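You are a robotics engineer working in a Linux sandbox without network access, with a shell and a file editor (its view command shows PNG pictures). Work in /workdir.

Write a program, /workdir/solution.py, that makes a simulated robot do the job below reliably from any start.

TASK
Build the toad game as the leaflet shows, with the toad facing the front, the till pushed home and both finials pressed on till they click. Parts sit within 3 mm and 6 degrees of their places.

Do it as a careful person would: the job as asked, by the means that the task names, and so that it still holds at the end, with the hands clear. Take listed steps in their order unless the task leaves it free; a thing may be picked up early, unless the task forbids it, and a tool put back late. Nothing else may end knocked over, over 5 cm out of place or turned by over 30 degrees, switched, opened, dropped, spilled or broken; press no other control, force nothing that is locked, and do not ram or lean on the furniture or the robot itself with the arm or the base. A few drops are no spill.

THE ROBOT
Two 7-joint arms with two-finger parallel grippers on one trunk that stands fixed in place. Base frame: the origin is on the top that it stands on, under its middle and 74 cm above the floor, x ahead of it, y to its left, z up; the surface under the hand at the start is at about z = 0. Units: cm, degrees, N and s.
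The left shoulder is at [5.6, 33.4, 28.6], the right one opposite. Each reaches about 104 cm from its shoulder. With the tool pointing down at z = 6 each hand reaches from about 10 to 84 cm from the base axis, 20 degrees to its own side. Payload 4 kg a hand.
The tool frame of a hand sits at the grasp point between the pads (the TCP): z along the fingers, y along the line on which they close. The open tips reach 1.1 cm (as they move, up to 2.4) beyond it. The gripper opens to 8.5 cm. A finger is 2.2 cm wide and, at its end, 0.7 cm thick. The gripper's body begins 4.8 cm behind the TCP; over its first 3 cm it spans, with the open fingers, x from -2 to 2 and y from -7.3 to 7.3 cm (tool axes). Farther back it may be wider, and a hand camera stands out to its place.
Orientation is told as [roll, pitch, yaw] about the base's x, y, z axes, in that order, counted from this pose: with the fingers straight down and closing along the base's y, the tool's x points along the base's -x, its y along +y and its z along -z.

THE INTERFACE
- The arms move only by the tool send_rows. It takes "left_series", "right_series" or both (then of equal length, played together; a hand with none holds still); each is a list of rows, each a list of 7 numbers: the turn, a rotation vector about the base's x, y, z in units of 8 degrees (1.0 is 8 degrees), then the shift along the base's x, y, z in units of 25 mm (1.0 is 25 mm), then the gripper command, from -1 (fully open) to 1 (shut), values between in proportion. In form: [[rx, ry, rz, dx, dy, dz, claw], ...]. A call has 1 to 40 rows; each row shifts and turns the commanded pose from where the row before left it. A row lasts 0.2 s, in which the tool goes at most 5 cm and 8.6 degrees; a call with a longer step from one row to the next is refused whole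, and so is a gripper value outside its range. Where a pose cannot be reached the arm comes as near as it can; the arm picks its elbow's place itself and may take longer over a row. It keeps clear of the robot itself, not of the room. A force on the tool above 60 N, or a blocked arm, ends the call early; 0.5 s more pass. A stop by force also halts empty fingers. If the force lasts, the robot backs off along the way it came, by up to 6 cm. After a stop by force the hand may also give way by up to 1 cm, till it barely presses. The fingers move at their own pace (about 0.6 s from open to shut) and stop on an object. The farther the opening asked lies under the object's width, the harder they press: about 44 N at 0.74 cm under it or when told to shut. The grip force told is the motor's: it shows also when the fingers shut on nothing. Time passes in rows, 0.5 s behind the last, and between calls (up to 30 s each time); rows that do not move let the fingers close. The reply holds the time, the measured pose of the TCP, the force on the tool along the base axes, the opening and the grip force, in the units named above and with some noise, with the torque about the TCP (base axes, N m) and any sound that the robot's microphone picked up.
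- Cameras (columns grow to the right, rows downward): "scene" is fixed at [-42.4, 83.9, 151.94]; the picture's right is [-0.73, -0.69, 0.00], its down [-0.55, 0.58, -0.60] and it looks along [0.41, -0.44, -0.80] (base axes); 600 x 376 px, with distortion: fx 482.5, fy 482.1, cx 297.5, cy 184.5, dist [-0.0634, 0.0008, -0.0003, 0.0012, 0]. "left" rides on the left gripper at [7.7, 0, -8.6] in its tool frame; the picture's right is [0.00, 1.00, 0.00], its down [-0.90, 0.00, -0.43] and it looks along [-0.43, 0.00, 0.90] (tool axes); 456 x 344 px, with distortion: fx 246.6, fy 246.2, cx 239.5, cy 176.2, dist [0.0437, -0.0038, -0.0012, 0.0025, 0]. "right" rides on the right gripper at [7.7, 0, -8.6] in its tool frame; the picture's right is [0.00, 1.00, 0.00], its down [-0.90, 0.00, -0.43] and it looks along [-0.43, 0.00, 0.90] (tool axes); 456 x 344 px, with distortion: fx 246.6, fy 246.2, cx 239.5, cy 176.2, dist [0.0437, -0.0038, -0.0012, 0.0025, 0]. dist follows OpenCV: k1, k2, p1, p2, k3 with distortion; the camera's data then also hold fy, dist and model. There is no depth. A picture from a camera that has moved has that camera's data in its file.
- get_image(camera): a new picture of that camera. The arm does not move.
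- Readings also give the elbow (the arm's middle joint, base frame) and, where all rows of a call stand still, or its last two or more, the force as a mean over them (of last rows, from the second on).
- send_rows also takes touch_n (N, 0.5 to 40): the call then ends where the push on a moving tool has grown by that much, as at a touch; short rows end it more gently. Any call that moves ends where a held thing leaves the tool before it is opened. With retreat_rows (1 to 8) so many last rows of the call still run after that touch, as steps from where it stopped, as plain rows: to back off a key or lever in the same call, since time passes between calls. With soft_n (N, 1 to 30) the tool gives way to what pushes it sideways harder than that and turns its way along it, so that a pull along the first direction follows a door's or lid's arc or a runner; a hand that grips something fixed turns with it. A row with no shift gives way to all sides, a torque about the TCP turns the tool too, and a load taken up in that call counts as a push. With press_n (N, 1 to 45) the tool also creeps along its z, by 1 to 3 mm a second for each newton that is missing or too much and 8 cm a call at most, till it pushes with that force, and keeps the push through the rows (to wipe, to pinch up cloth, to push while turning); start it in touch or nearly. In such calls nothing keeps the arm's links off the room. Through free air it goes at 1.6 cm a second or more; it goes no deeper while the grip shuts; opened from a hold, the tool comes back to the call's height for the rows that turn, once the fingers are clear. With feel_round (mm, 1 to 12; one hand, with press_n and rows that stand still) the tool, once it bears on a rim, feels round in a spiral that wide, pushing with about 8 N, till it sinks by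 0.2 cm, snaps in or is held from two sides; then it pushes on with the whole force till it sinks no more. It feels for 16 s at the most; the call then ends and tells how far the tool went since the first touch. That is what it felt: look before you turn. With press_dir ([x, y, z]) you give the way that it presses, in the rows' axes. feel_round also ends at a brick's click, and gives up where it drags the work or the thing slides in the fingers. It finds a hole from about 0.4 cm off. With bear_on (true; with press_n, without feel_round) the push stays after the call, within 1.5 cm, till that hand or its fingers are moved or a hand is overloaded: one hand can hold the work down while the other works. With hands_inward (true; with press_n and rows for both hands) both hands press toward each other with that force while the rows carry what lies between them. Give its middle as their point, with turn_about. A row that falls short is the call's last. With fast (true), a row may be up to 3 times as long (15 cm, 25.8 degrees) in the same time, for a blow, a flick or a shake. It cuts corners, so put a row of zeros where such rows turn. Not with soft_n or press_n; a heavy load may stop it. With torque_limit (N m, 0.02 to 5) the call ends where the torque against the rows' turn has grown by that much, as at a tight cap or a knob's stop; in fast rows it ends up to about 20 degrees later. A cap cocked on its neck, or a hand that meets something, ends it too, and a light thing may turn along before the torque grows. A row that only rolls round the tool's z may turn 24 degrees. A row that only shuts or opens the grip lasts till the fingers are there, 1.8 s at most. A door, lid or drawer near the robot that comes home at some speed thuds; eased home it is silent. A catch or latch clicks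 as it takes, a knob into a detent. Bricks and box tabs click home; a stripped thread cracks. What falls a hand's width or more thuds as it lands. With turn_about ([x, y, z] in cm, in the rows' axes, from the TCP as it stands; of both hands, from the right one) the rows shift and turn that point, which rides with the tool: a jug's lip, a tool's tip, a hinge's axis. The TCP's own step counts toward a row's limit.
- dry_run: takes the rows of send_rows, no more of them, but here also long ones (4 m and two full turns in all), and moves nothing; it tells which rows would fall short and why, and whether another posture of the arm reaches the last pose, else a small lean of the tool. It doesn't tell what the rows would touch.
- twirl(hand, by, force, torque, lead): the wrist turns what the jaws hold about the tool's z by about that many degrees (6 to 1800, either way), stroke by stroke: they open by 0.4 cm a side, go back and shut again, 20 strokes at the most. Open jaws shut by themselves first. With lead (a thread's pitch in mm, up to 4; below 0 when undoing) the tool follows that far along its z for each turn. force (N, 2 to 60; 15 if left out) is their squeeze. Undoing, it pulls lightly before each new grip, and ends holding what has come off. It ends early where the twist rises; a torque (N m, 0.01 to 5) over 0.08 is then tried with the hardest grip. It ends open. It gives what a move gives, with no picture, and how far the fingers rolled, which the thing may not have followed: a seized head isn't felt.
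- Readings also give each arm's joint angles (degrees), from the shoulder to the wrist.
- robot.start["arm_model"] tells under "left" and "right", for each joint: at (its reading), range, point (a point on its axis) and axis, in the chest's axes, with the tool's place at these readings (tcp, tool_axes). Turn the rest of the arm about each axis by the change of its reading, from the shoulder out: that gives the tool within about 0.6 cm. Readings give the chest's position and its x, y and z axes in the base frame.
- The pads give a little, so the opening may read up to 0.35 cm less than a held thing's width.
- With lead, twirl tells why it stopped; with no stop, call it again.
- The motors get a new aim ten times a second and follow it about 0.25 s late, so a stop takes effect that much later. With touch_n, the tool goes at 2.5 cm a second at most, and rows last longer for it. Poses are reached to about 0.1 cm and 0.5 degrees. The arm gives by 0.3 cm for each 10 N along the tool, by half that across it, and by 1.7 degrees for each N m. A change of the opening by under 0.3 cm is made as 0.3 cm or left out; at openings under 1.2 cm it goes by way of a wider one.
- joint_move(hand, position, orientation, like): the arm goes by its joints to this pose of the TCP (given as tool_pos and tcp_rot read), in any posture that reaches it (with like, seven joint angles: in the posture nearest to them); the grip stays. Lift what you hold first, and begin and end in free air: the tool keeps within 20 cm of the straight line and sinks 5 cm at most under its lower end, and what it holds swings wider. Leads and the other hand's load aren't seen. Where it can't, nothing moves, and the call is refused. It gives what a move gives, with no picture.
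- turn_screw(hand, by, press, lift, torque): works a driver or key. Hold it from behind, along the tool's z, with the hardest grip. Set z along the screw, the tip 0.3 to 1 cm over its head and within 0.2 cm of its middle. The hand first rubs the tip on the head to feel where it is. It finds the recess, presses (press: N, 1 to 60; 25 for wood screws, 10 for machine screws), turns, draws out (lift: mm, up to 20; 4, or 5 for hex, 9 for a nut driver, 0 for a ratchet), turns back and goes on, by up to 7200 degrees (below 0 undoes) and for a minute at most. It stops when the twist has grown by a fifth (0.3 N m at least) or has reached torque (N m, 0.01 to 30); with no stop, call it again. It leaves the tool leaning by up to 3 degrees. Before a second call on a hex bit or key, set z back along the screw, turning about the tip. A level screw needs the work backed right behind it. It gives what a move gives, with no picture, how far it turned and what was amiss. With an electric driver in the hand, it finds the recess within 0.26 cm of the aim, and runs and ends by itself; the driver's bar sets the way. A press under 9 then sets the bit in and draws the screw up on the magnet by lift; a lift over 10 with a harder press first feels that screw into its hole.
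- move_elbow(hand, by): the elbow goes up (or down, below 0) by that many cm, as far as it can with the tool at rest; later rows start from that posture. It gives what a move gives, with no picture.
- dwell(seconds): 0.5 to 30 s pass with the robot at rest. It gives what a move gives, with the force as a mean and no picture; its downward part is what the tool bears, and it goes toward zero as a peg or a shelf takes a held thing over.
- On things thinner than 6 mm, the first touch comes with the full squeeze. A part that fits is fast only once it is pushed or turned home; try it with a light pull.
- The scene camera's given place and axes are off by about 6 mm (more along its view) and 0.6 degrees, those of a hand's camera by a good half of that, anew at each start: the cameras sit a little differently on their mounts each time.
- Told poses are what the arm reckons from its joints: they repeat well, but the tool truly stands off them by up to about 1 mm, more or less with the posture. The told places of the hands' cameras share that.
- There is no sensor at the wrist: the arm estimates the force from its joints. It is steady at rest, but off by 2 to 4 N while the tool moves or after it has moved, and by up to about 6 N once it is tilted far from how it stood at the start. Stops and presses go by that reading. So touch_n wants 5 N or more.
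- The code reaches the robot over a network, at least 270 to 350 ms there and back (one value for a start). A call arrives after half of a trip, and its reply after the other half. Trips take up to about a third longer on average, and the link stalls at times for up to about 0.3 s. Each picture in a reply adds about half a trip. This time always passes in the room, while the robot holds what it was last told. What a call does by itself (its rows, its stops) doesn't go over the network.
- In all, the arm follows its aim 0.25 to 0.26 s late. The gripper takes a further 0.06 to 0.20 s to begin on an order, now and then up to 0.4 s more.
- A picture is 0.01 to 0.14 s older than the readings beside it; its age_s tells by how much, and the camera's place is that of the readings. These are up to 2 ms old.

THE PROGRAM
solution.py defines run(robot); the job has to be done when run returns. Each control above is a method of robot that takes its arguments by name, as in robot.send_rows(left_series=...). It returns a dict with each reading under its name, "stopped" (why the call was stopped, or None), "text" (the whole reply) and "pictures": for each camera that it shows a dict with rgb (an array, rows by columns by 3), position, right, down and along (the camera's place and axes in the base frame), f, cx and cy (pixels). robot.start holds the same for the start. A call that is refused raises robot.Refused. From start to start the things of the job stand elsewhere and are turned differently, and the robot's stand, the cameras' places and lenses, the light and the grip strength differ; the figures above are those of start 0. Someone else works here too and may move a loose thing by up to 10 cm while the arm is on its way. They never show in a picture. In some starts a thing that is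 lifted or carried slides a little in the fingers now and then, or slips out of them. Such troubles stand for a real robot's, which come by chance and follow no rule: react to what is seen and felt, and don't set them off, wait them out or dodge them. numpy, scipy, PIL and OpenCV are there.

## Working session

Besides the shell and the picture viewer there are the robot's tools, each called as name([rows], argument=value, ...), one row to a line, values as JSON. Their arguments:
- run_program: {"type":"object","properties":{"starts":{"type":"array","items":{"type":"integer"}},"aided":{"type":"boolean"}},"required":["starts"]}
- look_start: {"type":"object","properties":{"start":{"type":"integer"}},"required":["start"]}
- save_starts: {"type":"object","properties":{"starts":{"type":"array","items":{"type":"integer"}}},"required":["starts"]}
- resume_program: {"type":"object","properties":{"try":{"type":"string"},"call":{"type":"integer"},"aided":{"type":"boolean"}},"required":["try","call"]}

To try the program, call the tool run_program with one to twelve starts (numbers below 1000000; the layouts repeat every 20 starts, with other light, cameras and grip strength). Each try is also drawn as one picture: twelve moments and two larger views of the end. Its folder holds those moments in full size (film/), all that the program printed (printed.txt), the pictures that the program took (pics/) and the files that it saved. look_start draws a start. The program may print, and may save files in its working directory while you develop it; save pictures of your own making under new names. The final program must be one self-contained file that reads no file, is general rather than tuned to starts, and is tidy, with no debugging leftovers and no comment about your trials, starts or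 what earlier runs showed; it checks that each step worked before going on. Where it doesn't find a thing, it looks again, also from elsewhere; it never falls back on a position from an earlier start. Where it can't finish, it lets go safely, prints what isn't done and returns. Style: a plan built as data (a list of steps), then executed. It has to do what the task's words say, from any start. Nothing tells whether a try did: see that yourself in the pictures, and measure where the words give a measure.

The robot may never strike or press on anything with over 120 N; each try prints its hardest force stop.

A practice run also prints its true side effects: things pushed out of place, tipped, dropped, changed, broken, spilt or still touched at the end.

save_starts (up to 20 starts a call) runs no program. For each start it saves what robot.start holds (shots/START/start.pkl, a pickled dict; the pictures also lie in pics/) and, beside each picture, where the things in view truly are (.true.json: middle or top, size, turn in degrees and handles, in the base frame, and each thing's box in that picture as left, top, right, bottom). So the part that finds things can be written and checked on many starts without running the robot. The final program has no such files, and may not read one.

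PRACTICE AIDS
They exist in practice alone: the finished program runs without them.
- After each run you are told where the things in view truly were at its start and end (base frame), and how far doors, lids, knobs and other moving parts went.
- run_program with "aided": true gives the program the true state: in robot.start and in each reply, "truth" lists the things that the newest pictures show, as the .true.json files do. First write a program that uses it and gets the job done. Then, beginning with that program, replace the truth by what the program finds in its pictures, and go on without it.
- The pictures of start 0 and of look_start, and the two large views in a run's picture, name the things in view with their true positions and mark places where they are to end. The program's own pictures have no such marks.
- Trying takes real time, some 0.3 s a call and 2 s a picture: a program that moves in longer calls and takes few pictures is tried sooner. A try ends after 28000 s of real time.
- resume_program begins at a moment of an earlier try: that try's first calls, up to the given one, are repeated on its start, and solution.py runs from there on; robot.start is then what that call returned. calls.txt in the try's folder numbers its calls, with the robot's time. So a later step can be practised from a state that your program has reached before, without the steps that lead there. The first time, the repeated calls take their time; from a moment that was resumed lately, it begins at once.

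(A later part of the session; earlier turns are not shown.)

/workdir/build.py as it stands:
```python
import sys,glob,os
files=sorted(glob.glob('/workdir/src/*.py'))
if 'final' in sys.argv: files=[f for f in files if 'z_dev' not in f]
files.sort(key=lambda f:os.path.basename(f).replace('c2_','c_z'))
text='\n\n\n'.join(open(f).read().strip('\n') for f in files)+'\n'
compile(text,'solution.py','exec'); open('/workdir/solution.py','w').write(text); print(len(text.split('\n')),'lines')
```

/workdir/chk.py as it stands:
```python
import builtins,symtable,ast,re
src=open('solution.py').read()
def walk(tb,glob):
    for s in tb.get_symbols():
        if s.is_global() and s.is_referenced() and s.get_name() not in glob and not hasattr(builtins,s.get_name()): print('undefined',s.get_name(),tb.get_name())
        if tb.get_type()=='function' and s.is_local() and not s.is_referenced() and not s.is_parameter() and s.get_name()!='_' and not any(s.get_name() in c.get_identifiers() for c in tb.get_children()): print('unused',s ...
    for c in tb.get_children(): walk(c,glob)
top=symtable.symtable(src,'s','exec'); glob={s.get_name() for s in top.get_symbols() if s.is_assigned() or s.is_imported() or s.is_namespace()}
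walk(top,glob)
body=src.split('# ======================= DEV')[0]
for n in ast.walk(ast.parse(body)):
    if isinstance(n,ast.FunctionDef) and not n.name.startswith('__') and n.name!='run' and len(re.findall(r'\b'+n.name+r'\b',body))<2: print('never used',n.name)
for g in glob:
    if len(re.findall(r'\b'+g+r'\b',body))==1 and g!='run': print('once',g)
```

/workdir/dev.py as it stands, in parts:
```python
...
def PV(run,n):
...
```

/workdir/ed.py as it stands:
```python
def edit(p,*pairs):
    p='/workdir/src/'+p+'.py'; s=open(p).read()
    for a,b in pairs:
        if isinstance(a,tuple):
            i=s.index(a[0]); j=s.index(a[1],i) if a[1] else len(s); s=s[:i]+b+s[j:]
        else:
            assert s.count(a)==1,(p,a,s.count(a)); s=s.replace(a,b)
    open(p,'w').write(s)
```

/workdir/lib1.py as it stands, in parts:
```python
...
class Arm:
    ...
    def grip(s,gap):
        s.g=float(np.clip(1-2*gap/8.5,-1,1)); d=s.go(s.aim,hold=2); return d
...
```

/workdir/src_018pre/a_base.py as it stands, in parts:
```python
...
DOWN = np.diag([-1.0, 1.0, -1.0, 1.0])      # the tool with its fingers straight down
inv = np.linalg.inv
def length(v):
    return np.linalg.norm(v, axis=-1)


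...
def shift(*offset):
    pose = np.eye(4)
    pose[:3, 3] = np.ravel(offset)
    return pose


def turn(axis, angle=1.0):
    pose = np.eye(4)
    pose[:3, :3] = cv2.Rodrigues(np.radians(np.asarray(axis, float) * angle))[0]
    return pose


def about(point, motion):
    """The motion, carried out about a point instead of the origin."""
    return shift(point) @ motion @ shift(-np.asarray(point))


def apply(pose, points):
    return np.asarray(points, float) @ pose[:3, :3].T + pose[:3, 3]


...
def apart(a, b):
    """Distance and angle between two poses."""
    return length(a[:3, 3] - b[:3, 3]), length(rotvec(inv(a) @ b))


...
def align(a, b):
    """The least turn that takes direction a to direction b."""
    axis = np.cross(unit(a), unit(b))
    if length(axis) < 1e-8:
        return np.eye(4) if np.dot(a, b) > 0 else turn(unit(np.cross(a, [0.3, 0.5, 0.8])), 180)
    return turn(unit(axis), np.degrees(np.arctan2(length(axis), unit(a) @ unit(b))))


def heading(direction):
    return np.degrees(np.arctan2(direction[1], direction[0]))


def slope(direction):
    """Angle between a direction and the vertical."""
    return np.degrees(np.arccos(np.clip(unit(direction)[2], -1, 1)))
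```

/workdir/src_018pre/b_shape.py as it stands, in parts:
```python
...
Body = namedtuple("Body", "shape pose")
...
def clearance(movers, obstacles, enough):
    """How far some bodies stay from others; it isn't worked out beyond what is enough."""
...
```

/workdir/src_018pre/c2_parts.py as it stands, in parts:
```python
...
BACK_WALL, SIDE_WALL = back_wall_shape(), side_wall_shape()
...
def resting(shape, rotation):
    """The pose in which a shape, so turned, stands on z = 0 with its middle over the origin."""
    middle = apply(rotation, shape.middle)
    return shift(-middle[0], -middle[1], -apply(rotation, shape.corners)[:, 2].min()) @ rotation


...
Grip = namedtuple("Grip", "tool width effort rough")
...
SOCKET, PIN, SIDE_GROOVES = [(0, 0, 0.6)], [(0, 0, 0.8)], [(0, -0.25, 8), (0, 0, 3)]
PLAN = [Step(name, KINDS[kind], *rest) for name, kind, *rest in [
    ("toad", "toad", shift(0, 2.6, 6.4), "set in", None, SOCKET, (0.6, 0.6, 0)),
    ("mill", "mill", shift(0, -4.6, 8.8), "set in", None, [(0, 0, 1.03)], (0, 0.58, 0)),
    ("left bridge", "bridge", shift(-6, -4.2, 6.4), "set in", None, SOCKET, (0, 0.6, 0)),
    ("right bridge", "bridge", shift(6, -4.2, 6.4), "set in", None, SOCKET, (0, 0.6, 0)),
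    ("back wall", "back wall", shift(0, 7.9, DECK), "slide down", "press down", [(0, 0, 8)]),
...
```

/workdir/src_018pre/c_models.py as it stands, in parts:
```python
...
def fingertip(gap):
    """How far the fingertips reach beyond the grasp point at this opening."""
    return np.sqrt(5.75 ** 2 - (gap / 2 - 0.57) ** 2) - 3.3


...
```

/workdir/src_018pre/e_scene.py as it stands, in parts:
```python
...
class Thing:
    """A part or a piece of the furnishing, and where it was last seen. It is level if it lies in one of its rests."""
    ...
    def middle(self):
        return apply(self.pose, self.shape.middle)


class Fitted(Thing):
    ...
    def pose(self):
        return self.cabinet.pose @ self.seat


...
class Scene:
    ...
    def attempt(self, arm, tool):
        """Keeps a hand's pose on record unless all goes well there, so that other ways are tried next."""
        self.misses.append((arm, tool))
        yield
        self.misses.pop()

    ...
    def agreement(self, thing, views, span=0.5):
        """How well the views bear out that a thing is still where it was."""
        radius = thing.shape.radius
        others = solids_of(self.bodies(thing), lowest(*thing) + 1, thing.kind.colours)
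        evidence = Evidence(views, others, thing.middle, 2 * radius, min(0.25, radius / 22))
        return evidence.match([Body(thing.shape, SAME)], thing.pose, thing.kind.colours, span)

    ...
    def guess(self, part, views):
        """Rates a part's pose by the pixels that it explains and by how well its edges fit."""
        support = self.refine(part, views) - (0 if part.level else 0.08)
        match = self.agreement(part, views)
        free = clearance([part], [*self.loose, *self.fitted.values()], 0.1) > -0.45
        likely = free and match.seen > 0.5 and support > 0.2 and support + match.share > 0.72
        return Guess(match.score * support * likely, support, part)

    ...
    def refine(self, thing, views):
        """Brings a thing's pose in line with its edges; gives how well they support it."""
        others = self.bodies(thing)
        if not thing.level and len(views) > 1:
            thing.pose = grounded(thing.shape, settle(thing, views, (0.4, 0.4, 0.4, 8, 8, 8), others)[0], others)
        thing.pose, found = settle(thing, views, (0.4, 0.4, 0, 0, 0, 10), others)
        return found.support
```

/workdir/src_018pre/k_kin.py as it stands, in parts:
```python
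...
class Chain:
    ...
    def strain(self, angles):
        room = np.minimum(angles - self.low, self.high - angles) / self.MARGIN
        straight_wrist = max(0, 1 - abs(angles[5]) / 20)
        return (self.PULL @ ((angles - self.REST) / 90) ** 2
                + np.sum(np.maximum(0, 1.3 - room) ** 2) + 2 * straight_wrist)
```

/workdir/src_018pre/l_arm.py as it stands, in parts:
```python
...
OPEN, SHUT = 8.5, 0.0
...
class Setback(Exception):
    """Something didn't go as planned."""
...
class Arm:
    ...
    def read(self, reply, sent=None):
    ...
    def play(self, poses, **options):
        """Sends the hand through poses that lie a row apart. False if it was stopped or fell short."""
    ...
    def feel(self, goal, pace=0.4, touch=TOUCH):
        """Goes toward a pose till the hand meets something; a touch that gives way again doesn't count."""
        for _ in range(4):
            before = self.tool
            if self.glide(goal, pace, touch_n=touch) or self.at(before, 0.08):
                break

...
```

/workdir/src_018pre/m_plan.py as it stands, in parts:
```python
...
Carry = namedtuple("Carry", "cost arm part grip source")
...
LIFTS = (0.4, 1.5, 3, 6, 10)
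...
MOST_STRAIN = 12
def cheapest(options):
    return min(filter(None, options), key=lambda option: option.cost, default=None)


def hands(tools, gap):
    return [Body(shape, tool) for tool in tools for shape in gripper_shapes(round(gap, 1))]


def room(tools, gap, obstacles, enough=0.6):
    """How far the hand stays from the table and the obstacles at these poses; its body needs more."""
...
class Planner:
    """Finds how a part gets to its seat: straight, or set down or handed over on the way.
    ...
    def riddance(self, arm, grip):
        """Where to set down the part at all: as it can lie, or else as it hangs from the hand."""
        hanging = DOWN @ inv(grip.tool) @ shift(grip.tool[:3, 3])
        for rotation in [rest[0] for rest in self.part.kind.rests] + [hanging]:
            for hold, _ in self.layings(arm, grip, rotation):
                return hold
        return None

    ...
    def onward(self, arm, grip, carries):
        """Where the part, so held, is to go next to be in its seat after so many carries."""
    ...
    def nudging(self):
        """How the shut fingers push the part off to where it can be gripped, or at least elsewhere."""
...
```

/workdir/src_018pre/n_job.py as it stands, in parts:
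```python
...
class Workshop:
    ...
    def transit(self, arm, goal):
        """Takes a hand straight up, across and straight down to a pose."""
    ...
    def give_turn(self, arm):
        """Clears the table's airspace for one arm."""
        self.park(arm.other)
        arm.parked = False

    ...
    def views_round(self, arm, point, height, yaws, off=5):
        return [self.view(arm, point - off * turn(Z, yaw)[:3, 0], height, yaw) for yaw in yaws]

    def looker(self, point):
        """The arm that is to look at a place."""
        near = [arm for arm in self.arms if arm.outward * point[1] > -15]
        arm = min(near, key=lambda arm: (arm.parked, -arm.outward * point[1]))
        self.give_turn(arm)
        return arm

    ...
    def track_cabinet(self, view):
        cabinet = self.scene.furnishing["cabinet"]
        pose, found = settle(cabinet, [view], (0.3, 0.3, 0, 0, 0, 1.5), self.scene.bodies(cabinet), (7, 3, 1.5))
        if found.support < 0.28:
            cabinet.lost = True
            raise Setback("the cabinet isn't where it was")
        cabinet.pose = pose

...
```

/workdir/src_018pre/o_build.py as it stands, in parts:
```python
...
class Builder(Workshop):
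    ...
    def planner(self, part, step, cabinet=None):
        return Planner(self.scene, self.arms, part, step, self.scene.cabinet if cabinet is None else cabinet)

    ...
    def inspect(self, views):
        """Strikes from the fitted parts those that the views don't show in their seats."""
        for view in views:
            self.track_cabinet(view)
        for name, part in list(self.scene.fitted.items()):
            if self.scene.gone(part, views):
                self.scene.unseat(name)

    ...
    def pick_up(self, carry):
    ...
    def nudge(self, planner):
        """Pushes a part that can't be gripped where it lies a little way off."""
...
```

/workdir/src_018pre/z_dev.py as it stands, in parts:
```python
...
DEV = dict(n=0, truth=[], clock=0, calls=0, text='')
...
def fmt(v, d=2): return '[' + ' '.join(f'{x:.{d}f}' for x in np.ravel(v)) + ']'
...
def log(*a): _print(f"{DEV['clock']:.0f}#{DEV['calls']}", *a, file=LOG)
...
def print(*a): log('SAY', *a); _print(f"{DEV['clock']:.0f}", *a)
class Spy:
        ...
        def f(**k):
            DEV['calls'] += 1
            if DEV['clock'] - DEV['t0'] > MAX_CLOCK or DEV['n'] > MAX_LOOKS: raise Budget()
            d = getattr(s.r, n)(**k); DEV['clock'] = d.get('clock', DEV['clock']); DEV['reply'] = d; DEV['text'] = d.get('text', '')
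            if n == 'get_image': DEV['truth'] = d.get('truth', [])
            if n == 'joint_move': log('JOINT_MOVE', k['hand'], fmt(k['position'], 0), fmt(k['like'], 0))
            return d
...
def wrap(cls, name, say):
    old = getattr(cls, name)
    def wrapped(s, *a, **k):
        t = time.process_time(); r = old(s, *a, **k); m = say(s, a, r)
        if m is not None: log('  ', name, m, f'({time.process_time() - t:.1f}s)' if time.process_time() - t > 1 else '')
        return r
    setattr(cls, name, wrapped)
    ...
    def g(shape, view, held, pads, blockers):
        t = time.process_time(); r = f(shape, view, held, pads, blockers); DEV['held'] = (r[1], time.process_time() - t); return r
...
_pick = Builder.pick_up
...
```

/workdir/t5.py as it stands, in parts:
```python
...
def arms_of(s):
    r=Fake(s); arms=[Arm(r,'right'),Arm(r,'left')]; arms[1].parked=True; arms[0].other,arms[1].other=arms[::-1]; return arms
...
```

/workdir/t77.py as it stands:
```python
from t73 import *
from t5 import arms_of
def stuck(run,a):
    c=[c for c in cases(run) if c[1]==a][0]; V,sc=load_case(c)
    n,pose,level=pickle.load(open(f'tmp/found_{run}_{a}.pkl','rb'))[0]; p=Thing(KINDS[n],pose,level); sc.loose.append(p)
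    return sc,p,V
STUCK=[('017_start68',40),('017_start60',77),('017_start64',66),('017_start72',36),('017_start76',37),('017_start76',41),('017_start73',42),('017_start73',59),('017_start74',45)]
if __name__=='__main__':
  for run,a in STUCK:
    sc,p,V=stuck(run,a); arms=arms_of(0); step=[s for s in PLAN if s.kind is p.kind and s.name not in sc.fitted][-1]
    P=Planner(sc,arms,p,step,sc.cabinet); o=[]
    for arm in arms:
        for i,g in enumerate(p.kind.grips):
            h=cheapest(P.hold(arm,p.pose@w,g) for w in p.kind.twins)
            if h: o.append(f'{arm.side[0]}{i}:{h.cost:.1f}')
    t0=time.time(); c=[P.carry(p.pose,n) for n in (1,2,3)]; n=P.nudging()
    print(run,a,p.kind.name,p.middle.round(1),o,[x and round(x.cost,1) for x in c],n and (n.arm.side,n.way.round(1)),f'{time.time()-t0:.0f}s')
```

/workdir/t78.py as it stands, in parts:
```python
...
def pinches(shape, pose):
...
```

```bash
cd /workdir && export OMP_NUM_THREADS=1 && cat > t80.py <<'EOF'
from t77 import *
import heapq
SPREAD=3.0
def dragging(self, straight):
    (shape, pose), middle = self.part, self.part.middle
    up = pose[:3, 1] * np.sign(pose[2, 1])
    flat = shift(*middle[:2], 0) @ resting(shape, align(up, Z) @ shift(-pose[:3,3]) @ pose)
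    grips_ = [flat @ twin @ grip.tool for twin in self.part.kind.twins for grip in self.part.kind.grips]
    grips_ = [t for t in grips_ if slope(-t[:3, 2]) < 10]
    tools = [shift(middle + d * pose[:3, 0] + (0.4 + fingertip(SPREAD)) * Z) @ turn(Z, heading(pose[:3, 0]) + roll) @ DOWN for d in (0, -3, 3) for roll in (90, -90, 0, 180)]
    tools = [t for t in tools if room([shift(0,0,l)@t for l in (0,*LIFTS)], SPREAD, self.obstacles) > 0.2 and min(a.strain(t) for a in self.arms)<MOST_STRAIN]
    least = min(clearance([Body(shape, shift(0,0,.3)@pose)], self.obstacles, 1), 0) - 0.1
    print('  slope',slope(up).round(),len(grips_),len(tools),least)
    def motion(m): return shift(m[0], m[1], 0) @ about(middle, turn(Z, m[2]))
    def free(m): return clearance([Body(shape, shift(0,0,.3) @ motion(m) @ pose)], self.obstacles, 0.1) > least
    def goal(m):
        M=motion(m)
        return clearance([Body(shape,M@flat)],self.obstacles,.1)>0 and any(clearance(hands([M@g],OPEN),self.obstacles,1.1)>1 and min(a.strain(M@g) for a in self.arms)<5 for g in grips_)
    n=0
    if straight:
        for m in sorted(itertools.product(range(-24, 25, 2), range(-24, 25, 2), range(-45, 46, 15)), key=lambda m: length(np.divide(m, (1, 1, 6)))):
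            way=np.linspace(0,m,2+int(length(np.divide(m,(1,1,6)))))[1:]
            if all(map(free,way)) and goal(m):
                for t in tools:
                    if all(room([motion(w)@t],SPREAD,self.obstacles)>.2 for w in way): return m
        return None
    Q=[(0,(0,0,0),list(range(len(tools))),[])]; seen=set()
    while Q and n<4000:
        c,m,T,path=heapq.heappop(Q)
        if m in seen: continue
        seen.add(m); n+=1
        if not free(m): continue
        T=[i for i in T if room([motion(m)@tools[i]],SPREAD,self.obstacles)>.2]
        if not T: continue
        if goal(m): return n,path+[m]
        for d in itertools.product((-1,0,1),(-1,0,1),(-6,0,6)):
            heapq.heappush(Q,(c+length(np.divide(d,(1,1,6))),tuple(np.add(m,d).tolist()),T,path+[m]))
    return n
def one(e):
    run,a=e; sc,p,V=stuck(run,a); arms=arms_of(0); step=[s for s in PLAN if s.kind is p.kind and s.name not in sc.fitted][-1]
    P=Planner(sc,arms,p,step,sc.cabinet); o=f'{run} {a} {p.middle.round(1)}'
    for st in 1,0:
        t0=time.time(); o+=f'\n    {dragging(P,st)} {time.time()-t0:.0f}s'
    return o
if __name__=='__main__':
    for o in Pool(2).imap(one,STUCK[1:]): print(o,flush=True)
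EOF
timeout 570 python t80.py
```

```text
017_start60 77 [25.2 29.4  1.2]
    (-14, 22, -45) 13s
    (1957, [(0, 0, 0), (-1, 1, -6), (-2, 2, -12), (-3, 2, -18), (-4, 3, -24), (-5, 3, -30), (-6, 3, -36), (-7, 4, -42), (-7, 4, -48), (-7, 4, -54)]) 8s
017_start64 66 [35.1 20.4  1.7]
    (6, -4, 0) 1s
    (461, [(0, 0, 0), (1, -1, 0), (2, -1, 0), (3, -2, 0), (4, -2, 0), (5, -3, 0)]) 4s
017_start72 36 [11.6 19.6  0.4]
    (-4, 0, 30) 1s
    (659, [(0, 0, 0), (-1, -1, 6), (-2, -2, 12), (-3, -2, 12), (-4, -2, 18)]) 8s
017_start76 37 [22.8 21.7  1.2]
    (-6, 2, -30) 1s
    (748, [(0, 0, 0), (-1, 1, -6), (-2, 2, -12), (-3, 3, -18), (-4, 4, -24), (-5, 5, -30)]) 5s
017_start76 41 [20.9 21.8  1.1]
    (-6, 2, -30) 1s
    (478, [(0, 0, 0), (-1, 0, -6), (-2, 1, -12), (-3, 2, -18), (-4, 2, -24)]) 4s
017_start73 42 [46.8 23.   1. ]
    (4, 0, 0) 0s
    (192, [(0, 0, 0), (1, 0, 0), (2, 0, 0), (3, 0, 0), (4, 0, 0)]) 2s
017_start73 59 [46.1 24.8  1.1]
    (4, -2, 0) 0s
    (324, [(0, 0, 0), (1, -1, 6), (2, -1, 6), (3, -1, 6), (4, -1, 6)]) 2s
  slope 13.0 4 6 -0.2109884096490461
  slope 13.0 4 6 -0.2109884096490461
  slope 8.0 4 10 -0.1
  slope 8.0 4 10 -0.1
  slope 6.0 4 11 -0.1
  slope 6.0 4 11 -0.1
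  slope 30.0 4 10 -0.1
  slope 30.0 4 10 -0.1
  slope 19.0 4 10 -0.1
  slope 19.0 4 10 -0.1
  slope 0.0 4 9 -1.1354725872769067
  slope 0.0 4 9 -1.1354725872769067
  slope 6.0 4 12 -0.1916693929739818
  slope 6.0 4 12 -0.1916693929739818
  slope 9.0 4 12 -0.1
  slope 9.0 4 12 -0.1
017_start74 45 [25.4 14.1  4.5]
    None 9s
    (3529, [(0, 0, 0), (-1, 0, 0), (-2, 1, 0), (-3, 1, 0), (-4, 1, 0), (-5, 1, 0), (-6, 1, 0), (-7, 1, 0), (-8, 2, 0), (-9, 2, 0), (-10, 2, 0), (-11, 2, 0), (-12, 2, 0), (-13, 3, 0), (-14, 4, 0)]) 25s
```

```bash
cd /workdir && export OMP_NUM_THREADS=1 && python - <<'EOF'
from ed import edit
edit('m_plan',
('Push = namedtuple("Push", "cost arm tool way")\n','Drag = namedtuple("Drag", "cost arm way landing")\n'),
('MOST_STRAIN = 12\n','SPREAD = 3.0        # the fingers\' opening when they drag a wall\nMOST_STRAIN = 12\n'),
('class Planner:','''def pinches(shape, pose):
    """Rough grips from above for a part that lies any way: wherever the pads would meet it at opposite points."""
    points, middle = apply(pose, shape.skin), apply(pose, shape.middle)
    for yaw, lean, side, depth in itertools.product(range(0, 360, 15), (0, -25, 25), (0, -0.9, 0.9), (1, 0.2)):
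        tips = shift(middle) @ turn(Z, yaw) @ turn(Y, lean) @ DOWN @ shift(side, 0, depth)
        local = apply(inv(tips), points)
        local = local[(np.abs(local[:, 0]) < 1) & (local[:, 2] < 0)]
        if len(local) and (width := np.ptp(local[:, 1])) < OPEN - 0.5:
            near, far = (local[way * local[:, 1] > np.max(way * local[:, 1]) - 0.06, ::2] for way in (-1, 1))
            if length(near[:, None] - far).min() < 0.15 * width and max(near[:, 1].min(), far[:, 1].min()) < -0.3:
                tool = tips @ shift(0, local[:, 1].max() - width / 2, -fingertip(width))
                yield Grip(inv(pose) @ tool, width, 3 + abs(side) - depth, True)


class Planner:'''),
('def layings(self, arm, grip, rotation):','def layings(self, arm, grip, rotation, drop=0.1):'),
('rocked = shift(0, 0, 0.1) @ resting','rocked = shift(0, 0, drop) @ resting'),
('''        for rotation in [rest[0] for rest in self.part.kind.rests] + [hanging]:
            for hold, _ in self.layings(arm, grip, rotation):
''','''        for rotation, drop in [(rest, 0.1) for rest, _ in self.part.kind.rests] + [(hanging, 0.1), (hanging, 0.8)]:
            for hold, _ in self.layings(arm, grip, rotation, drop):
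'''),
(('    def nudging(self):',None),'''    def salvage(self):
        """Any way to pick the part up, if only to set it down in the open."""
        kind, pose = self.part.kind, self.part.pose
        takings = [(pose @ twin, grip) for twin in kind.twins for grip in kind.grips]
        takings += [(pose, grip) for grip in pinches(*self.part)]
        holds = [(arm, grip, self.hold(arm, twin, grip)) for twin, grip in takings for arm in self.arms
                 if arm.outward * pose[1, 3] > -FARTHEST]
        return cheapest(Carry(hold.cost + grip.effort, arm, self.part, grip, hold) for arm, grip, hold in holds if hold)

    def dragging(self):
        """How two fingertips, pressed on a fallen wall, slide it to the nearest place where it can be gripped."""
        (shape, pose), middle, kind = self.part, self.part.middle, self.part.kind
        up = pose[:3, 1] * np.sign(pose[2, 1])
        if shape not in (BACK_WALL, SIDE_WALL) or slope(up) > 35:
            return None
        flat = shift(*middle[:2], 0) @ resting(shape, align(up, Z) @ pose)
        takers = [flat @ twin @ grip.tool for twin in kind.twins for grip in kind.grips]
        takers = [tool for tool in takers if slope(-tool[:3, 2]) < 10]
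        pressers = [shift(middle + along * pose[:3, 0] + (0.4 + fingertip(SPREAD)) * Z)
                    @ turn(Z, heading(pose[:3, 0]) + roll) @ DOWN for along in (0, -3, 3) for roll in range(0, 360, 90)]
        pressers = [tool for tool in pressers if room([shift(lift * Z) @ tool for lift in LIFTS], SPREAD, self.obstacles) > 0.2]
        lifted = shift(0, 0, 0.3) @ pose
        overlap = min(clearance([Body(shape, lifted)], self.obstacles, 1), 0) - 0.1

        def strain(arm, *tools):
            return max(arm.strain(tool) if arm.outward * tool[1, 3] > 2 - FARTHEST else np.inf for tool in tools)

        def open_to_hand(tool):
            return (clearance(hands([tool], OPEN), self.obstacles, 1.1) > 1
                    and min(strain(arm, tool) for arm in self.arms) < MOST_STRAIN / 2)

        for move in sorted(np.mgrid[-24:25:2, -24:25:2, -7.5:8:2.5].reshape(3, -1).T, key=length):
            way = [shift(x, y, 0) @ about(middle, turn(Z, 6 * angle))
                   for x, y, angle in np.linspace(0, move, 2 + int(length(move)))]
            if (all(clearance([Body(shape, motion @ lifted)], self.obstacles, 0.1) > overlap for motion in way[1:])
                    and clearance([Body(shape, way[-1] @ flat)], self.obstacles, 0.1) > 0
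                    and any(open_to_hand(way[-1] @ tool) for tool in takers)):
                ways = [[motion @ tool for motion in way] for tool in pressers]
                drag = cheapest(Drag(strain(arm, tools[0], tools[-1]) + length(tools[0][:2, 3] - middle[:2]) / 2,
                                     arm, tools, way[-1] @ flat)
                                for tools in ways if room(tools, SPREAD, self.obstacles) > 0.2 for arm in self.arms)
                if drag and drag.cost < MOST_STRAIN:
                    return drag
        return None
'''),
('STEEPEST = 56 ','FARTHEST = 32       # how far a hand goes over to the other\'s side if it must\nSTEEPEST = 56 '),
)
edit('o_build',
('''                        "push home": self.push_home}''','''                        "push home": self.push_home, "check facing": self.check_facing}'''),
(('        for carries in 1, 2, 3:\n            if carry := cheapest(planner.carry','    def pick_up'),'''        ways = (cheapest(planner.carry(planner.part.pose, carries) for planner in planners) for carries in (1, 2, 3))
        carry = next(filter(None, ways), None) or cheapest(planner.salvage() for planner in planners)
        if not carry:
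            return self.drag(planners[0])
        with self.scene.attempt(carry.arm, carry.source.pose @ carry.grip.tool):
            self.pick_up(carry)
        return carry.arm

'''),
(('    def review(self):','        offsets = scene.offsets'),'''    def front_views(self):
        cabinet = self.scene.furnishing["cabinet"]
        yaws = heading(cabinet.pose[:3, 1]) + np.array([-45, 45])
        return self.views_round(self.looker(cabinet.middle), cabinet.middle, 28, yaws)

    def check_facing(self, step):
        """A square foot also fits its socket turned. Then the part counts as loose, to be taken out again."""
        scene, views = self.scene, self.front_views()
        for view in views:
            self.track_cabinet(view)
        fitted = scene.fitted.pop(step.name)
        guesses = [scene.guess(Thing(step.kind, fitted.pose @ turn(Z, angle)), views) for angle in range(0, 360, 90)]
        best = max(guesses, key=lambda guess: guess.merit)
        if best.merit > 1.05 * max(guesses[0].merit, 0):
            scene.loose.append(best.part)
            raise Setback("it doesn't face the front")
        scene.fitted[step.name] = fitted

    def review(self):
        """Looks the game over from both sides of its front."""
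        scene, views = self.scene, self.front_views()
        self.inspect(views)
'''),
(('    def nudge(self, planner):','    def make_room'),'''    def drag(self, planner):
        """Slides a wall that can't be gripped where it lies to where it can."""
        drag, planner.part.lost = planner.dragging(), True
        if not drag:
            raise Setback("the part can't be reached")
        arm, start = drag.arm, drag.way[0]
        self.give_turn(arm)
        arm.opening = SPREAD
        self.transit(arm, shift(0, 0, 8) @ start)
        arm.feel(shift(0, 0, -1) @ start, 0.5)
        touch = shift(0, 0, (arm.tool - start)[2, 3])
        planner.part.pose = drag.landing
        arm.play([touch @ tool for tool in [start] * 3 + drag.way], press_n=8)
        arm.move(8 * Z, 1.5)

'''),
)
edit('c2_parts',('"set in", None, SOCKET, (0.6, 0.6, 0)','"set in", "check facing", SOCKET, (0.6, 0.6, 0)'),
('# finish: what makes it fast once the hand has let go','# finish: what is left to do once the hand has let go'))
EOF
cat > t81.py <<'EOF'
from t77 import *
def one(e):
    run,a=e; sc,p,V=stuck(run,a); arms=arms_of(0); step=[s for s in PLAN if s.kind is p.kind and s.name not in sc.fitted][-1]
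    P=Planner(sc,arms,p,step,sc.cabinet); o=f'{run} {a} {p.kind.name} {p.middle.round(1)}'; t0=time.time()
    s=P.salvage(); o+=f' salvage {s and (s.arm.side,round(s.cost,1),round(s.grip.width,1),round(s.grip.effort,1))} {time.time()-t0:.0f}s'
    if s: o+=f' onward {[h and h.place for h in (P.onward(s.arm,s.grip,n) for n in (1,2,3))]} rid {bool(P.riddance(s.arm,s.grip))} {time.time()-t0:.0f}s'
    t0=time.time(); d=P.dragging()
    if d:
        o+=f'\n   drag {d.arm.side} {d.cost:.1f} {d.way[0][:3,3].round(1)} {d.way[-1][:3,3].round(1)} {apart(d.way[0],d.way[-1])[1]:.0f} {time.time()-t0:.0f}s'
        p.pose=d.landing; P=Planner(sc,arms,p,step,sc.cabinet); c=P.carry(p.pose,2) or P.salvage()
        o+=f' then {c and (c.arm.side,round(c.cost,1),round(c.grip.width,1),[h and h.place for h in (P.onward(c.arm,c.grip,n) for n in (1,2,3))])}'
    return o
if __name__=='__main__':
    for o in Pool(2).imap(one,STUCK): print(o,flush=True)
EOF
python build.py && python chk.py | grep -v unused; timeout 570 python t81.py
```

```text
2346 lines
017_start68 40 bridge [45.3 16.4  1.8] salvage ('left', np.float64(2.9), np.float64(4.7), 2) 4s onward [None, None, None] rid True 4s
017_start60 77 side wall [25.2 29.4  1.2] salvage None 1s
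017_start64 66 side wall [35.1 20.4  1.7] salvage None 0s
   drag left 0.0 [35.1 20.4  4.5] [41.1 16.4  4.5] 0 1s then ('left', np.float64(1.7), 7.6, [None, None, 'table'])
017_start72 36 back wall [11.6 19.6  0.4] salvage None 0s
   drag right 0.8 [11.6 19.6  3.2] [ 7.6 19.6  3.2] 30 1s then ('right', np.float64(2.8), 7.9, [None, 'hand', 'table'])
017_start76 37 back wall [22.8 21.7  1.2] salvage None 0s
   drag right 1.0 [22.8 21.7  4. ] [16.8 23.7  4. ] 30 1s then ('right', np.float64(2.7), 7.9, [None, 'hand', None])
017_start76 41 back wall [20.9 21.8  1.1] salvage None 0s
   drag right 1.0 [20.9 21.8  3.8] [14.9 23.8  3.8] 30 1s then ('right', np.float64(2.7), 7.9, [None, 'hand', None])
017_start73 42 side wall [46.8 23.   1. ] salvage None 0s
   drag left 0.0 [46.8 23.   3.8] [50.8 23.   3.8] 0 1s then ('left', np.float64(5.9), 3.7, [None, 'hand', 'table'])
017_start73 59 side wall [46.1 24.8  1.1] salvage ('left', np.float64(3.3), np.float64(6.0), 2.8) 1s onward [None, None, None] rid True 1s
   drag left 0.0 [46.1 24.8  3.9] [50.1 22.8  3.9] 0 1s then ('left', np.float64(6.0), 3.7, [None, 'hand', 'table'])
017_start74 45 side wall [25.4 14.1  4.5] salvage ('left', np.float64(2.6), np.float64(6.1), 2) 2s onward [None, None, None] rid True 2s
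```

```bash
cd /workdir && export OMP_NUM_THREADS=1 && python - <<'EOF'
from ed import edit
edit('m_plan',('width, 3 + abs(side) - depth, True)','width, 3 + width + abs(side) - depth, True)'),
('-7.5:8:2.5]','-15:16:2.5]'))
EOF
cat > t82.py <<'EOF'
from dev import *
from multiprocessing import Pool
def one(run):
    N=[int(l.split()[2]) for l in open(f'runs/{run}/log.txt') if ' LOOK ' in l and 'review' in l][-2:]
    if len(N)<2: return run+' -'
    V=[PV(run,n) for n in N]; sc=V[-1].scene; f=sc.fitted.pop('toad')
    G=[sc.guess(Thing(f.kind,f.pose@turn(Z,a)),V) for a in range(0,360,90)]
    return run+' '+' '.join(f'{g.merit:.1f}/{g.support:.2f}' for g in G)
if __name__=='__main__':
    for o in Pool(2).imap(one,[r[5:] for r in sorted(glob.glob('runs/01[467]_*'))]): print(o)
EOF
timeout 280 python t82.py; timeout 280 python t81.py
```

```text
014_start21 -
014_start22 -
014_start23 -
014_start26 -
014_start27 -
014_start29 -
014_start30 -
014_start32 -
014_start34 -
014_start36 -
014_start38 -
014_start39 -
016_start42 -
016_start43 -
016_start45 -
016_start46 -
016_start47 -
016_start48 -
016_start49 -
016_start50 -
016_start51 -
016_start52 -
016_start55 -
016_start59 -
017_start60 -
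017_start61 -
017_start62 -
017_start64 -
017_start65 -
017_start68 -
017_start70 -
017_start72 -
017_start73 -
017_start74 -
017_start76 -
017_start78 -
017_start68 40 bridge [45.3 16.4  1.8] salvage ('left', np.float64(3.1), 4.2, 1.0) 4s onward [None, None, None] rid True 4s
017_start60 77 side wall [25.2 29.4  1.2] salvage None 0s
017_start64 66 side wall [35.1 20.4  1.7] salvage None 0s
   drag left 0.0 [35.1 20.4  4.5] [41.1 16.4  4.5] 0 1s then ('left', np.float64(1.7), 7.6, [None, None, 'table'])
017_start72 36 back wall [11.6 19.6  0.4] salvage None 0s
   drag right 0.8 [11.6 19.6  3.2] [ 7.6 19.6  3.2] 30 2s then ('right', np.float64(2.8), 7.9, [None, 'hand', 'table'])
017_start76 37 back wall [22.8 21.7  1.2] salvage None 0s
   drag right 1.0 [22.8 21.7  4. ] [16.8 23.7  4. ] 30 2s then ('right', np.float64(2.7), 7.9, [None, 'hand', None])
017_start76 41 back wall [20.9 21.8  1.1] salvage None 0s
   drag right 1.0 [20.9 21.8  3.8] [14.9 23.8  3.8] 30 1s then ('right', np.float64(2.7), 7.9, [None, 'hand', None])
017_start73 42 side wall [46.8 23.   1. ] salvage None 0s
   drag left 0.0 [46.8 23.   3.8] [50.8 23.   3.8] 0 1s then ('left', np.float64(5.9), 3.7, [None, 'hand', 'table'])
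017_start73 59 side wall [46.1 24.8  1.1] salvage ('left', np.float64(9.3), np.float64(6.0), np.float64(8.8)) 1s onward [None, None, None] rid True 1s
   drag left 0.0 [46.1 24.8  3.9] [50.1 22.8  3.9] 0 1s then ('left', np.float64(6.0), 3.7, [None, 'hand', 'table'])
017_start74 45 side wall [25.4 14.1  4.5] salvage ('left', np.float64(8.7), np.float64(6.1), np.float64(8.1)) 1s onward [None, None, None] rid True 1s
   drag right 0.6 [25.4 14.1  7.3] [15.4 14.1  7.3] 90 8s then ('right', np.float64(2.3), 7.6, [None, None, 'table'])
```

```bash
cd /workdir && export OMP_NUM_THREADS=1 && grep LOOK runs/016_start42/log.txt | tail -3; sed -i "s/N=\[int(l.split()\[2\]) for l in open(f'runs\/{run}\/log.txt') if ' LOOK ' in l and 'review' in l\]\[-2:\]/L=open(f'runs\/{run}\/log.txt').read(); N=[int(l.split()[2]) for l in L.split('\\\\n') if ' LOOK ' in l][-2:] if 'is built' in L else []/" t82.py && timeout 280 python t82.py
```

```text
754#420 LOOK 72 r deliver<advance true-est [-0.13 0.05 -0.13] tilt 1/2.4 yaw -146.0/-145.8
759#424 LOOK 73 r deliver<advance true-est [-0.13 0.05 -0.13] tilt 1/2.4 yaw -146.0/-145.8
763#428 LOOK 74 r deliver<advance true-est [-0.13 0.05 -0.13] tilt 1/2.4 yaw -146.0/-145.8
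014_start21 6.9/0.40 0.0/0.32 0.0/0.31 5.3/0.36
014_start22 -
014_start23 -
014_start26 -
014_start27 -
014_start29 -
014_start30 -
014_start32 -
014_start34 8.8/0.46 5.4/0.32 0.0/0.32 5.3/0.31
014_start36 8.6/0.51 0.0/0.31 0.0/0.28 0.0/0.32
014_start38 -
014_start39 -
016_start42 -
016_start43 0.0/0.34 0.0/0.24 0.0/0.22 0.0/0.23
016_start45 12.5/0.57 7.3/0.36 5.6/0.32 7.4/0.37
016_start46 10.4/0.53 6.2/0.35 0.0/0.27 5.5/0.30
016_start47 8.8/0.49 0.0/0.30 0.0/0.26 0.0/0.27
016_start48 11.9/0.56 7.0/0.39 5.6/0.35 6.8/0.38
016_start49 0.0/0.29 0.0/0.21 0.0/0.20 0.0/0.22
016_start50 5.5/0.35 0.0/0.28 0.0/0.26 0.0/0.29
016_start51 5.9/0.37 0.0/0.30 0.0/0.29 0.0/0.30
016_start52 -
016_start55 11.3/0.53 6.8/0.35 0.0/0.29 6.0/0.31
016_start59 11.7/0.57 6.7/0.37 0.0/0.30 7.0/0.39
017_start60 -
017_start61 4.8/0.37 0.0/0.26 0.0/0.27 0.0/0.25
017_start62 10.9/0.56 6.1/0.38 0.0/0.33 6.2/0.39
017_start64 -
017_start65 8.5/0.49 0.0/0.33 0.0/0.29 0.0/0.34
017_start68 -
017_start70 9.8/0.46 6.0/0.31 0.0/0.29 6.5/0.33
017_start72 -
017_start73 0.0/0.29 0.0/0.18 0.0/0.28 0.0/0.25
017_start74 9.5/0.52 5.4/0.34 0.0/0.26 5.2/0.32
017_start76 -
017_start78 12.1/0.55 6.4/0.34 5.7/0.35 6.9/0.37
```

```bash
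cd /workdir && export OMP_NUM_THREADS=1 && python - <<'EOF'
from ed import edit
edit('o_build',(('        guesses = [scene.guess(Thing(step.kind, fitted.pose','            raise Setback("it doesn\'t face'),'''        turned = [Thing(step.kind, fitted.pose @ turn(Z, angle)) for angle in range(0, 360, 90)]
        merits = [scene.refine(part, views) * max(scene.agreement(part, views).score, 1) for part in turned]
        if max(merits) > 1.1 * merits[0]:
            scene.loose.append(turned[np.argmax(merits)])
'''))
s=open('t82.py').read()
s=s.replace("G=[sc.guess(Thing(f.kind,f.pose@turn(Z,a)),V) for a in range(0,360,90)]","G=[sc.refine(p,V)*max(sc.agreement(p,V).score,1) for p in [Thing(f.kind,f.pose@turn(Z,a)) for a in range(0,360,90)]]").replace("f'{g.merit:.1f}/{g.support:.2f}'","f'{g/G[0]:.2f}'")
open('t82.py','w').write(s)
EOF
timeout 280 python t82.py | grep -v ' -$'; timeout 290 python t5.py "range(20)" | cut -c1-200
```

```text
014_start21 1.00 0.69 0.57 0.77
014_start34 1.00 0.62 0.53 0.60
014_start36 1.00 0.54 0.40 0.56
016_start43 1.00 0.48 0.34 0.46
016_start45 1.00 0.59 0.45 0.60
016_start46 1.00 0.59 0.40 0.52
016_start47 1.00 0.52 0.38 0.45
016_start48 1.00 0.59 0.47 0.57
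016_start49 1.00 0.52 0.53 0.51
016_start50 1.00 0.66 0.50 0.67
016_start51 1.00 0.70 0.58 0.71
016_start55 1.00 0.60 0.45 0.53
016_start59 1.00 0.57 0.41 0.59
017_start61 1.00 0.56 0.60 0.54
017_start62 1.00 0.56 0.43 0.57
017_start65 1.00 0.58 0.42 0.57
017_start70 1.00 0.61 0.50 0.66
017_start73 1.00 0.45 0.89 0.72
017_start74 1.00 0.57 0.37 0.55
017_start78 1.00 0.53 0.47 0.57
0 9s 
1 9s fin:rg0w2.4 3.2 o1.0
2 9s fin:rg5w2.4 5.1/36>45 table@[ 39. -32.   1.] | til:rg1w1.6 4.1/8>8
3 9s fin:rg5w2.4 6.5/36>45 table@[ 39. -36.   1.]
4 6s til:rg1w1.6 3.6/8>8
5 8s til:rg1w1.6 4.4/8>8
6 6s bri:rg6w1.4 3.6 o0.6 | SHIFT 3.0 | til:rg1w1.6 3.5/8>8
7 5s fin:rg4w2.4 5.8/36>45 o1.0 table@[ 39. -40.   1.] | til:rg1w1.6 3.3/8>8
8 5s til:rg1w1.6 3.5/8>8
9 13s fin:rg5w2.4 6.7/29>45 table@[ 39. -40.   1.] | fin:rg10w2.4 7.1/1>1 o0.6 table@[ 38. -39.   1.] | fin:rg5w2.4 4.8/36>45 table@[ 39. -40.   1.] | til:rg5w3.7 3.0/15>15 table@[ 38. -39.   0.]
10 7s til:rg5w3.7 3.5/15>15 table@[ 42. -43.   0.]
11 7s til:rg1w1.6 3.2/8>8
12 11s mil:rg8w2.2 3.4 | fin:rg4w2.4 6.9/36>45 table@[ 39. -45.   1.] | fin:rg9w2.4 7.5/28>53 table@[39. -7.  1.] | SHIFT 3.0 | til:rg5w3.7 3.5/15>15 table@[42.  1.  0.]
13 7s 
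14 7s til:rg5w3.7 3.7/15>15 table@[ 29. -28.   0.]
15 8s fin:rg14w3.25 7.0/1>11 table@[ 38. -39.   1.] | fin:rg5w2.4 4.8/36>45 table@[ 39. -40.   1.] | til:rg5w3.7 3.1/15>15 table@[ 38. -39.   0.]
16 5s til:rg5w3.7 3.5/15>15 table@[ 38. -39.   0.]
17 6s til:rg5w3.7 3.0/15>15 table@[ 38. -47.   0.]
18 8s fin:rg0w2.4 3.6 o1.0
19 8s fin:rg4w2.4 6.2/36>45 table@[ 43. -49.   1.] | fin:rg4w2.4 5.5/36>45 o1.0 table@[ 39. -17.   1.] | til:rg5w3.7 3.9/15>15 table@[ 39. -14.   0.]
```

```bash
cd /workdir && export OMP_NUM_THREADS=1 && timeout 575 python t73.py "01[67]_*" | cut -c1-150
```

```text
6_start45 50 finial [ 38.  -24.    2.4] t0 y-90:  L err 0.03 dt 0 dy 92 sup 0.96  1s
6_start45 63 till [ 28.  -18.9   2.3] t0 y-92:  L err 0.06 dt 0 dy -0 sup 0.70  9s
6_start46 24 bridge [ 36.6 -27.1   2.7] t0 y-176:  L err 0.09 dt 0 dy 180 sup 0.94  1s
6_start47 20 bridge [ 37.9 -18.1   2.7] t0 y-116:  L err 0.08 dt 0 dy -179 sup 0.98  1s
6_start47 59 finial [ 50.5 -44.4   1.1] t101 y-160:  L err 0.02 dt 0 dy -30 sup 0.48  5s
6_start48 50 finial [ 42.2 -25.5   2.4] t0 y-91:  L err 0.09 dt 0 dy 91 sup 0.96  1s
6_start49 50 finial [ 38.  -30.4   1.9] t99 y17:  L err 0.07 dt 2 dy 139 sup 0.64  4s
6_start49 62 finial [ 38.3 -23.4   1.9] t101 y51:  L err 0.10 dt 0 dy 175 sup 0.82  1s
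6_start50 59 till [ 28.7 -26.7   2.3] t0 y-83:  L err 0.18 dt 0 dy 1 sup 0.55  8s
6_start50 74 bridge [25.6  4.2  8.3] t0 y-6:  L err 0.17 dt 0 dy -180 sup 0.78  1s
6_start52 16 mill [ 39.6 -22.4   1.9] t45 y-97:  L err 0.11 dt 0 dy 180 sup 0.61  4s
6_start52 20 mill [ 38.3 -22.4   2.1] t57 y-96:  L err 0.22 dt 0 dy -178 sup 0.51  4s
6_start52 76 finial [38.8 -0.3  1.1] t101 y57:  T err 2.47 dt -86 dy 179 sup 0.42 BAD 10s
7_start60 12 toad [33.   1.3  1.6] t99 y28:  L err 0.22 dt -3 dy 5 sup 0.28  8s
7_start60 77 side wall [24.9 29.3  1.1] t78 y157:  T err 0.31 dt -1 dy -0 sup 0.82  7s
7_start61 12 toad [37.2 -9.3  3.5] t0 y-65:  L err 0.17 dt 0 dy -1 sup 0.62  11s
7_start61 42 side wall [33.2 28.4  4.6] t0 y0:  L err 0.20 dt 0 dy 0 sup 0.93  1s
7_start62 12 toad [27.5  2.9  2.7] t0 y-141:  L err 0.26 dt 0 dy 7 sup 0.43  11s
7_start62 37 back wall [29.2 41.2  5. ] t0 y1:  L err 0.16 dt 0 dy -1 sup 1.01  1s
7_start64 12 toad [34.4 -7.9  2.7] t0 y-86:  L err 0.06 dt 0 dy 2 sup 0.42  8s
7_start64 35 bridge [ 38.3 -22.1   2.7] t0 y-1:  L err 0.14 dt 0 dy -0 sup 0.60  6s
7_start64 66 side wall [35.2 20.3  1.7] t71 y-15:  T err 0.11 dt -0 dy 0 sup 0.88  7s
7_start65 12 toad [ 31.4 -11.5   3.5] t0 y-92:  L err 0.12 dt 0 dy 0 sup 0.61  13s
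7_start65 42 side wall [27.9 28.5  4.6] t0 y0:  L err 0.14 dt 0 dy -0 sup 0.97  2s
7_start65 67 finial [ 38.1 -23.9   2.4] t0 y-93:  L err 0.06 dt 0 dy 90 sup 0.90  1s
7_start68 12 toad [ 35.5 -16.8   3.5] t0 y-88:  L err 0.20 dt 0 dy 0 sup 0.66  11s
7_start68 40 bridge [45.3 16.4  1.8] t165 y-82:  T err 0.05 dt 1 dy -0 sup 0.75  4s
7_start70 12 toad [ 33.6 -15.7   2.7] t0 y-95:  L err 0.10 dt 0 dy -1 sup 0.58  15s
7_start70 40 back wall [34.3 29.5  5. ] t0 y0:  L err 0.08 dt 0 dy -0 sup 1.00  1s
7_start72 12 toad [ 31.6 -21.2   3.5] t0 y-94:  L err 0.19 dt 0 dy 0 sup 0.68  13s
7_start72 36 back wall [11.6 19.6  0.9] t92 y145:  L err 0.50 dt -2 dy -180 sup 0.71 BAD 1s
7_start73 12 toad [ 37.3 -13.5   3.5] t0 y-82:  L err 0.08 dt 0 dy -0 sup 0.52  14s
7_start73 42 side wall [46.7 22.9  1. ] t97 y81:  T err 0.18 dt 1 dy -1 sup 0.85  6s
7_start73 47 side wall [34.  23.9  4.6] t9 y0:  T err 0.27 dt 0 dy 0 sup 0.97  5s
7_start73 59 side wall [46.1 24.7  1.1] t95 y68:  T err 0.14 dt 1 dy -0 sup 0.70  5s
7_start74 12 toad [ 33.4 -22.9   3.5] t0 y-178:  L err 0.09 dt 0 dy -1 sup 0.60  11s
7_start74 45 side wall [25.4 14.2  4.5] t98 y-103:  T err 0.08 dt 0 dy -0 sup 0.84  6s
7_start76 12 toad [ 36.1 -15.7   3.5] t0 y-102:  L err 0.14 dt 0 dy -1 sup 0.75  5s
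7_start76 37 back wall [22.8 21.8  1.2] t84 y-67:  T err 0.10 dt 0 dy -180 sup 0.81  6s
7_start76 41 back wall [21.  21.9  1. ] t82 y-77:  T err 0.10 dt -1 dy 0 sup 0.77  7s
7_start78 37 side wall [33.9 33.5  4.6] t0 y0:  L err 0.23 dt 0 dy 1 sup 1.02  1s
7_start78 67 till [ 13.3 -13.2   1.5] t0 y72:  L err 0.10 dt 0 dy -0 sup 0.78  2s
```

```bash
cd /workdir && export OMP_NUM_THREADS=1 && python - <<'EOF'
from ed import edit
edit('z_dev',
("    _pick(s, c)\n","    _pick(s, c)\n    if c.part.kind.name == 'toad' and DEV.get('flip'):\n        log('DROP flip', DEV['flip']); c.arm.grip = c.arm.grip._replace(tool=turn(Z, DEV.pop('flip')) @ c.arm.grip.tool)\n"),
("DROP_TEST = [['toad', 'toad', 'till'], ['back wall', 'side wall']]","        DEV['flip'] = int(rng.choice([0, 0, 90, 180]))\nDROP_TEST = [['bridge', 'mill', 'finial'], ['back wall', 'side wall']]"),
("wrap(Builder, 'short_by'","wrap(Planner, 'dragging', lambda s, a, r: f'DROP drag {r and (r.arm.side, fmt(r.way[0][:3, 3], 1), fmt(r.way[-1][:3, 3], 1), round(apart(r.way[0], r.way[-1])[1]))}')\nwrap(Planner, 'salvage', lambda s, a, r: f'DROP salvage {r and (r.arm.side, round(r.cost, 1))}')\nwrap(Builder, 'short_by'"),
)
EOF
python build.py && python chk.py | grep -v unused; cp -r src src_018
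```

```text
2351 lines
```

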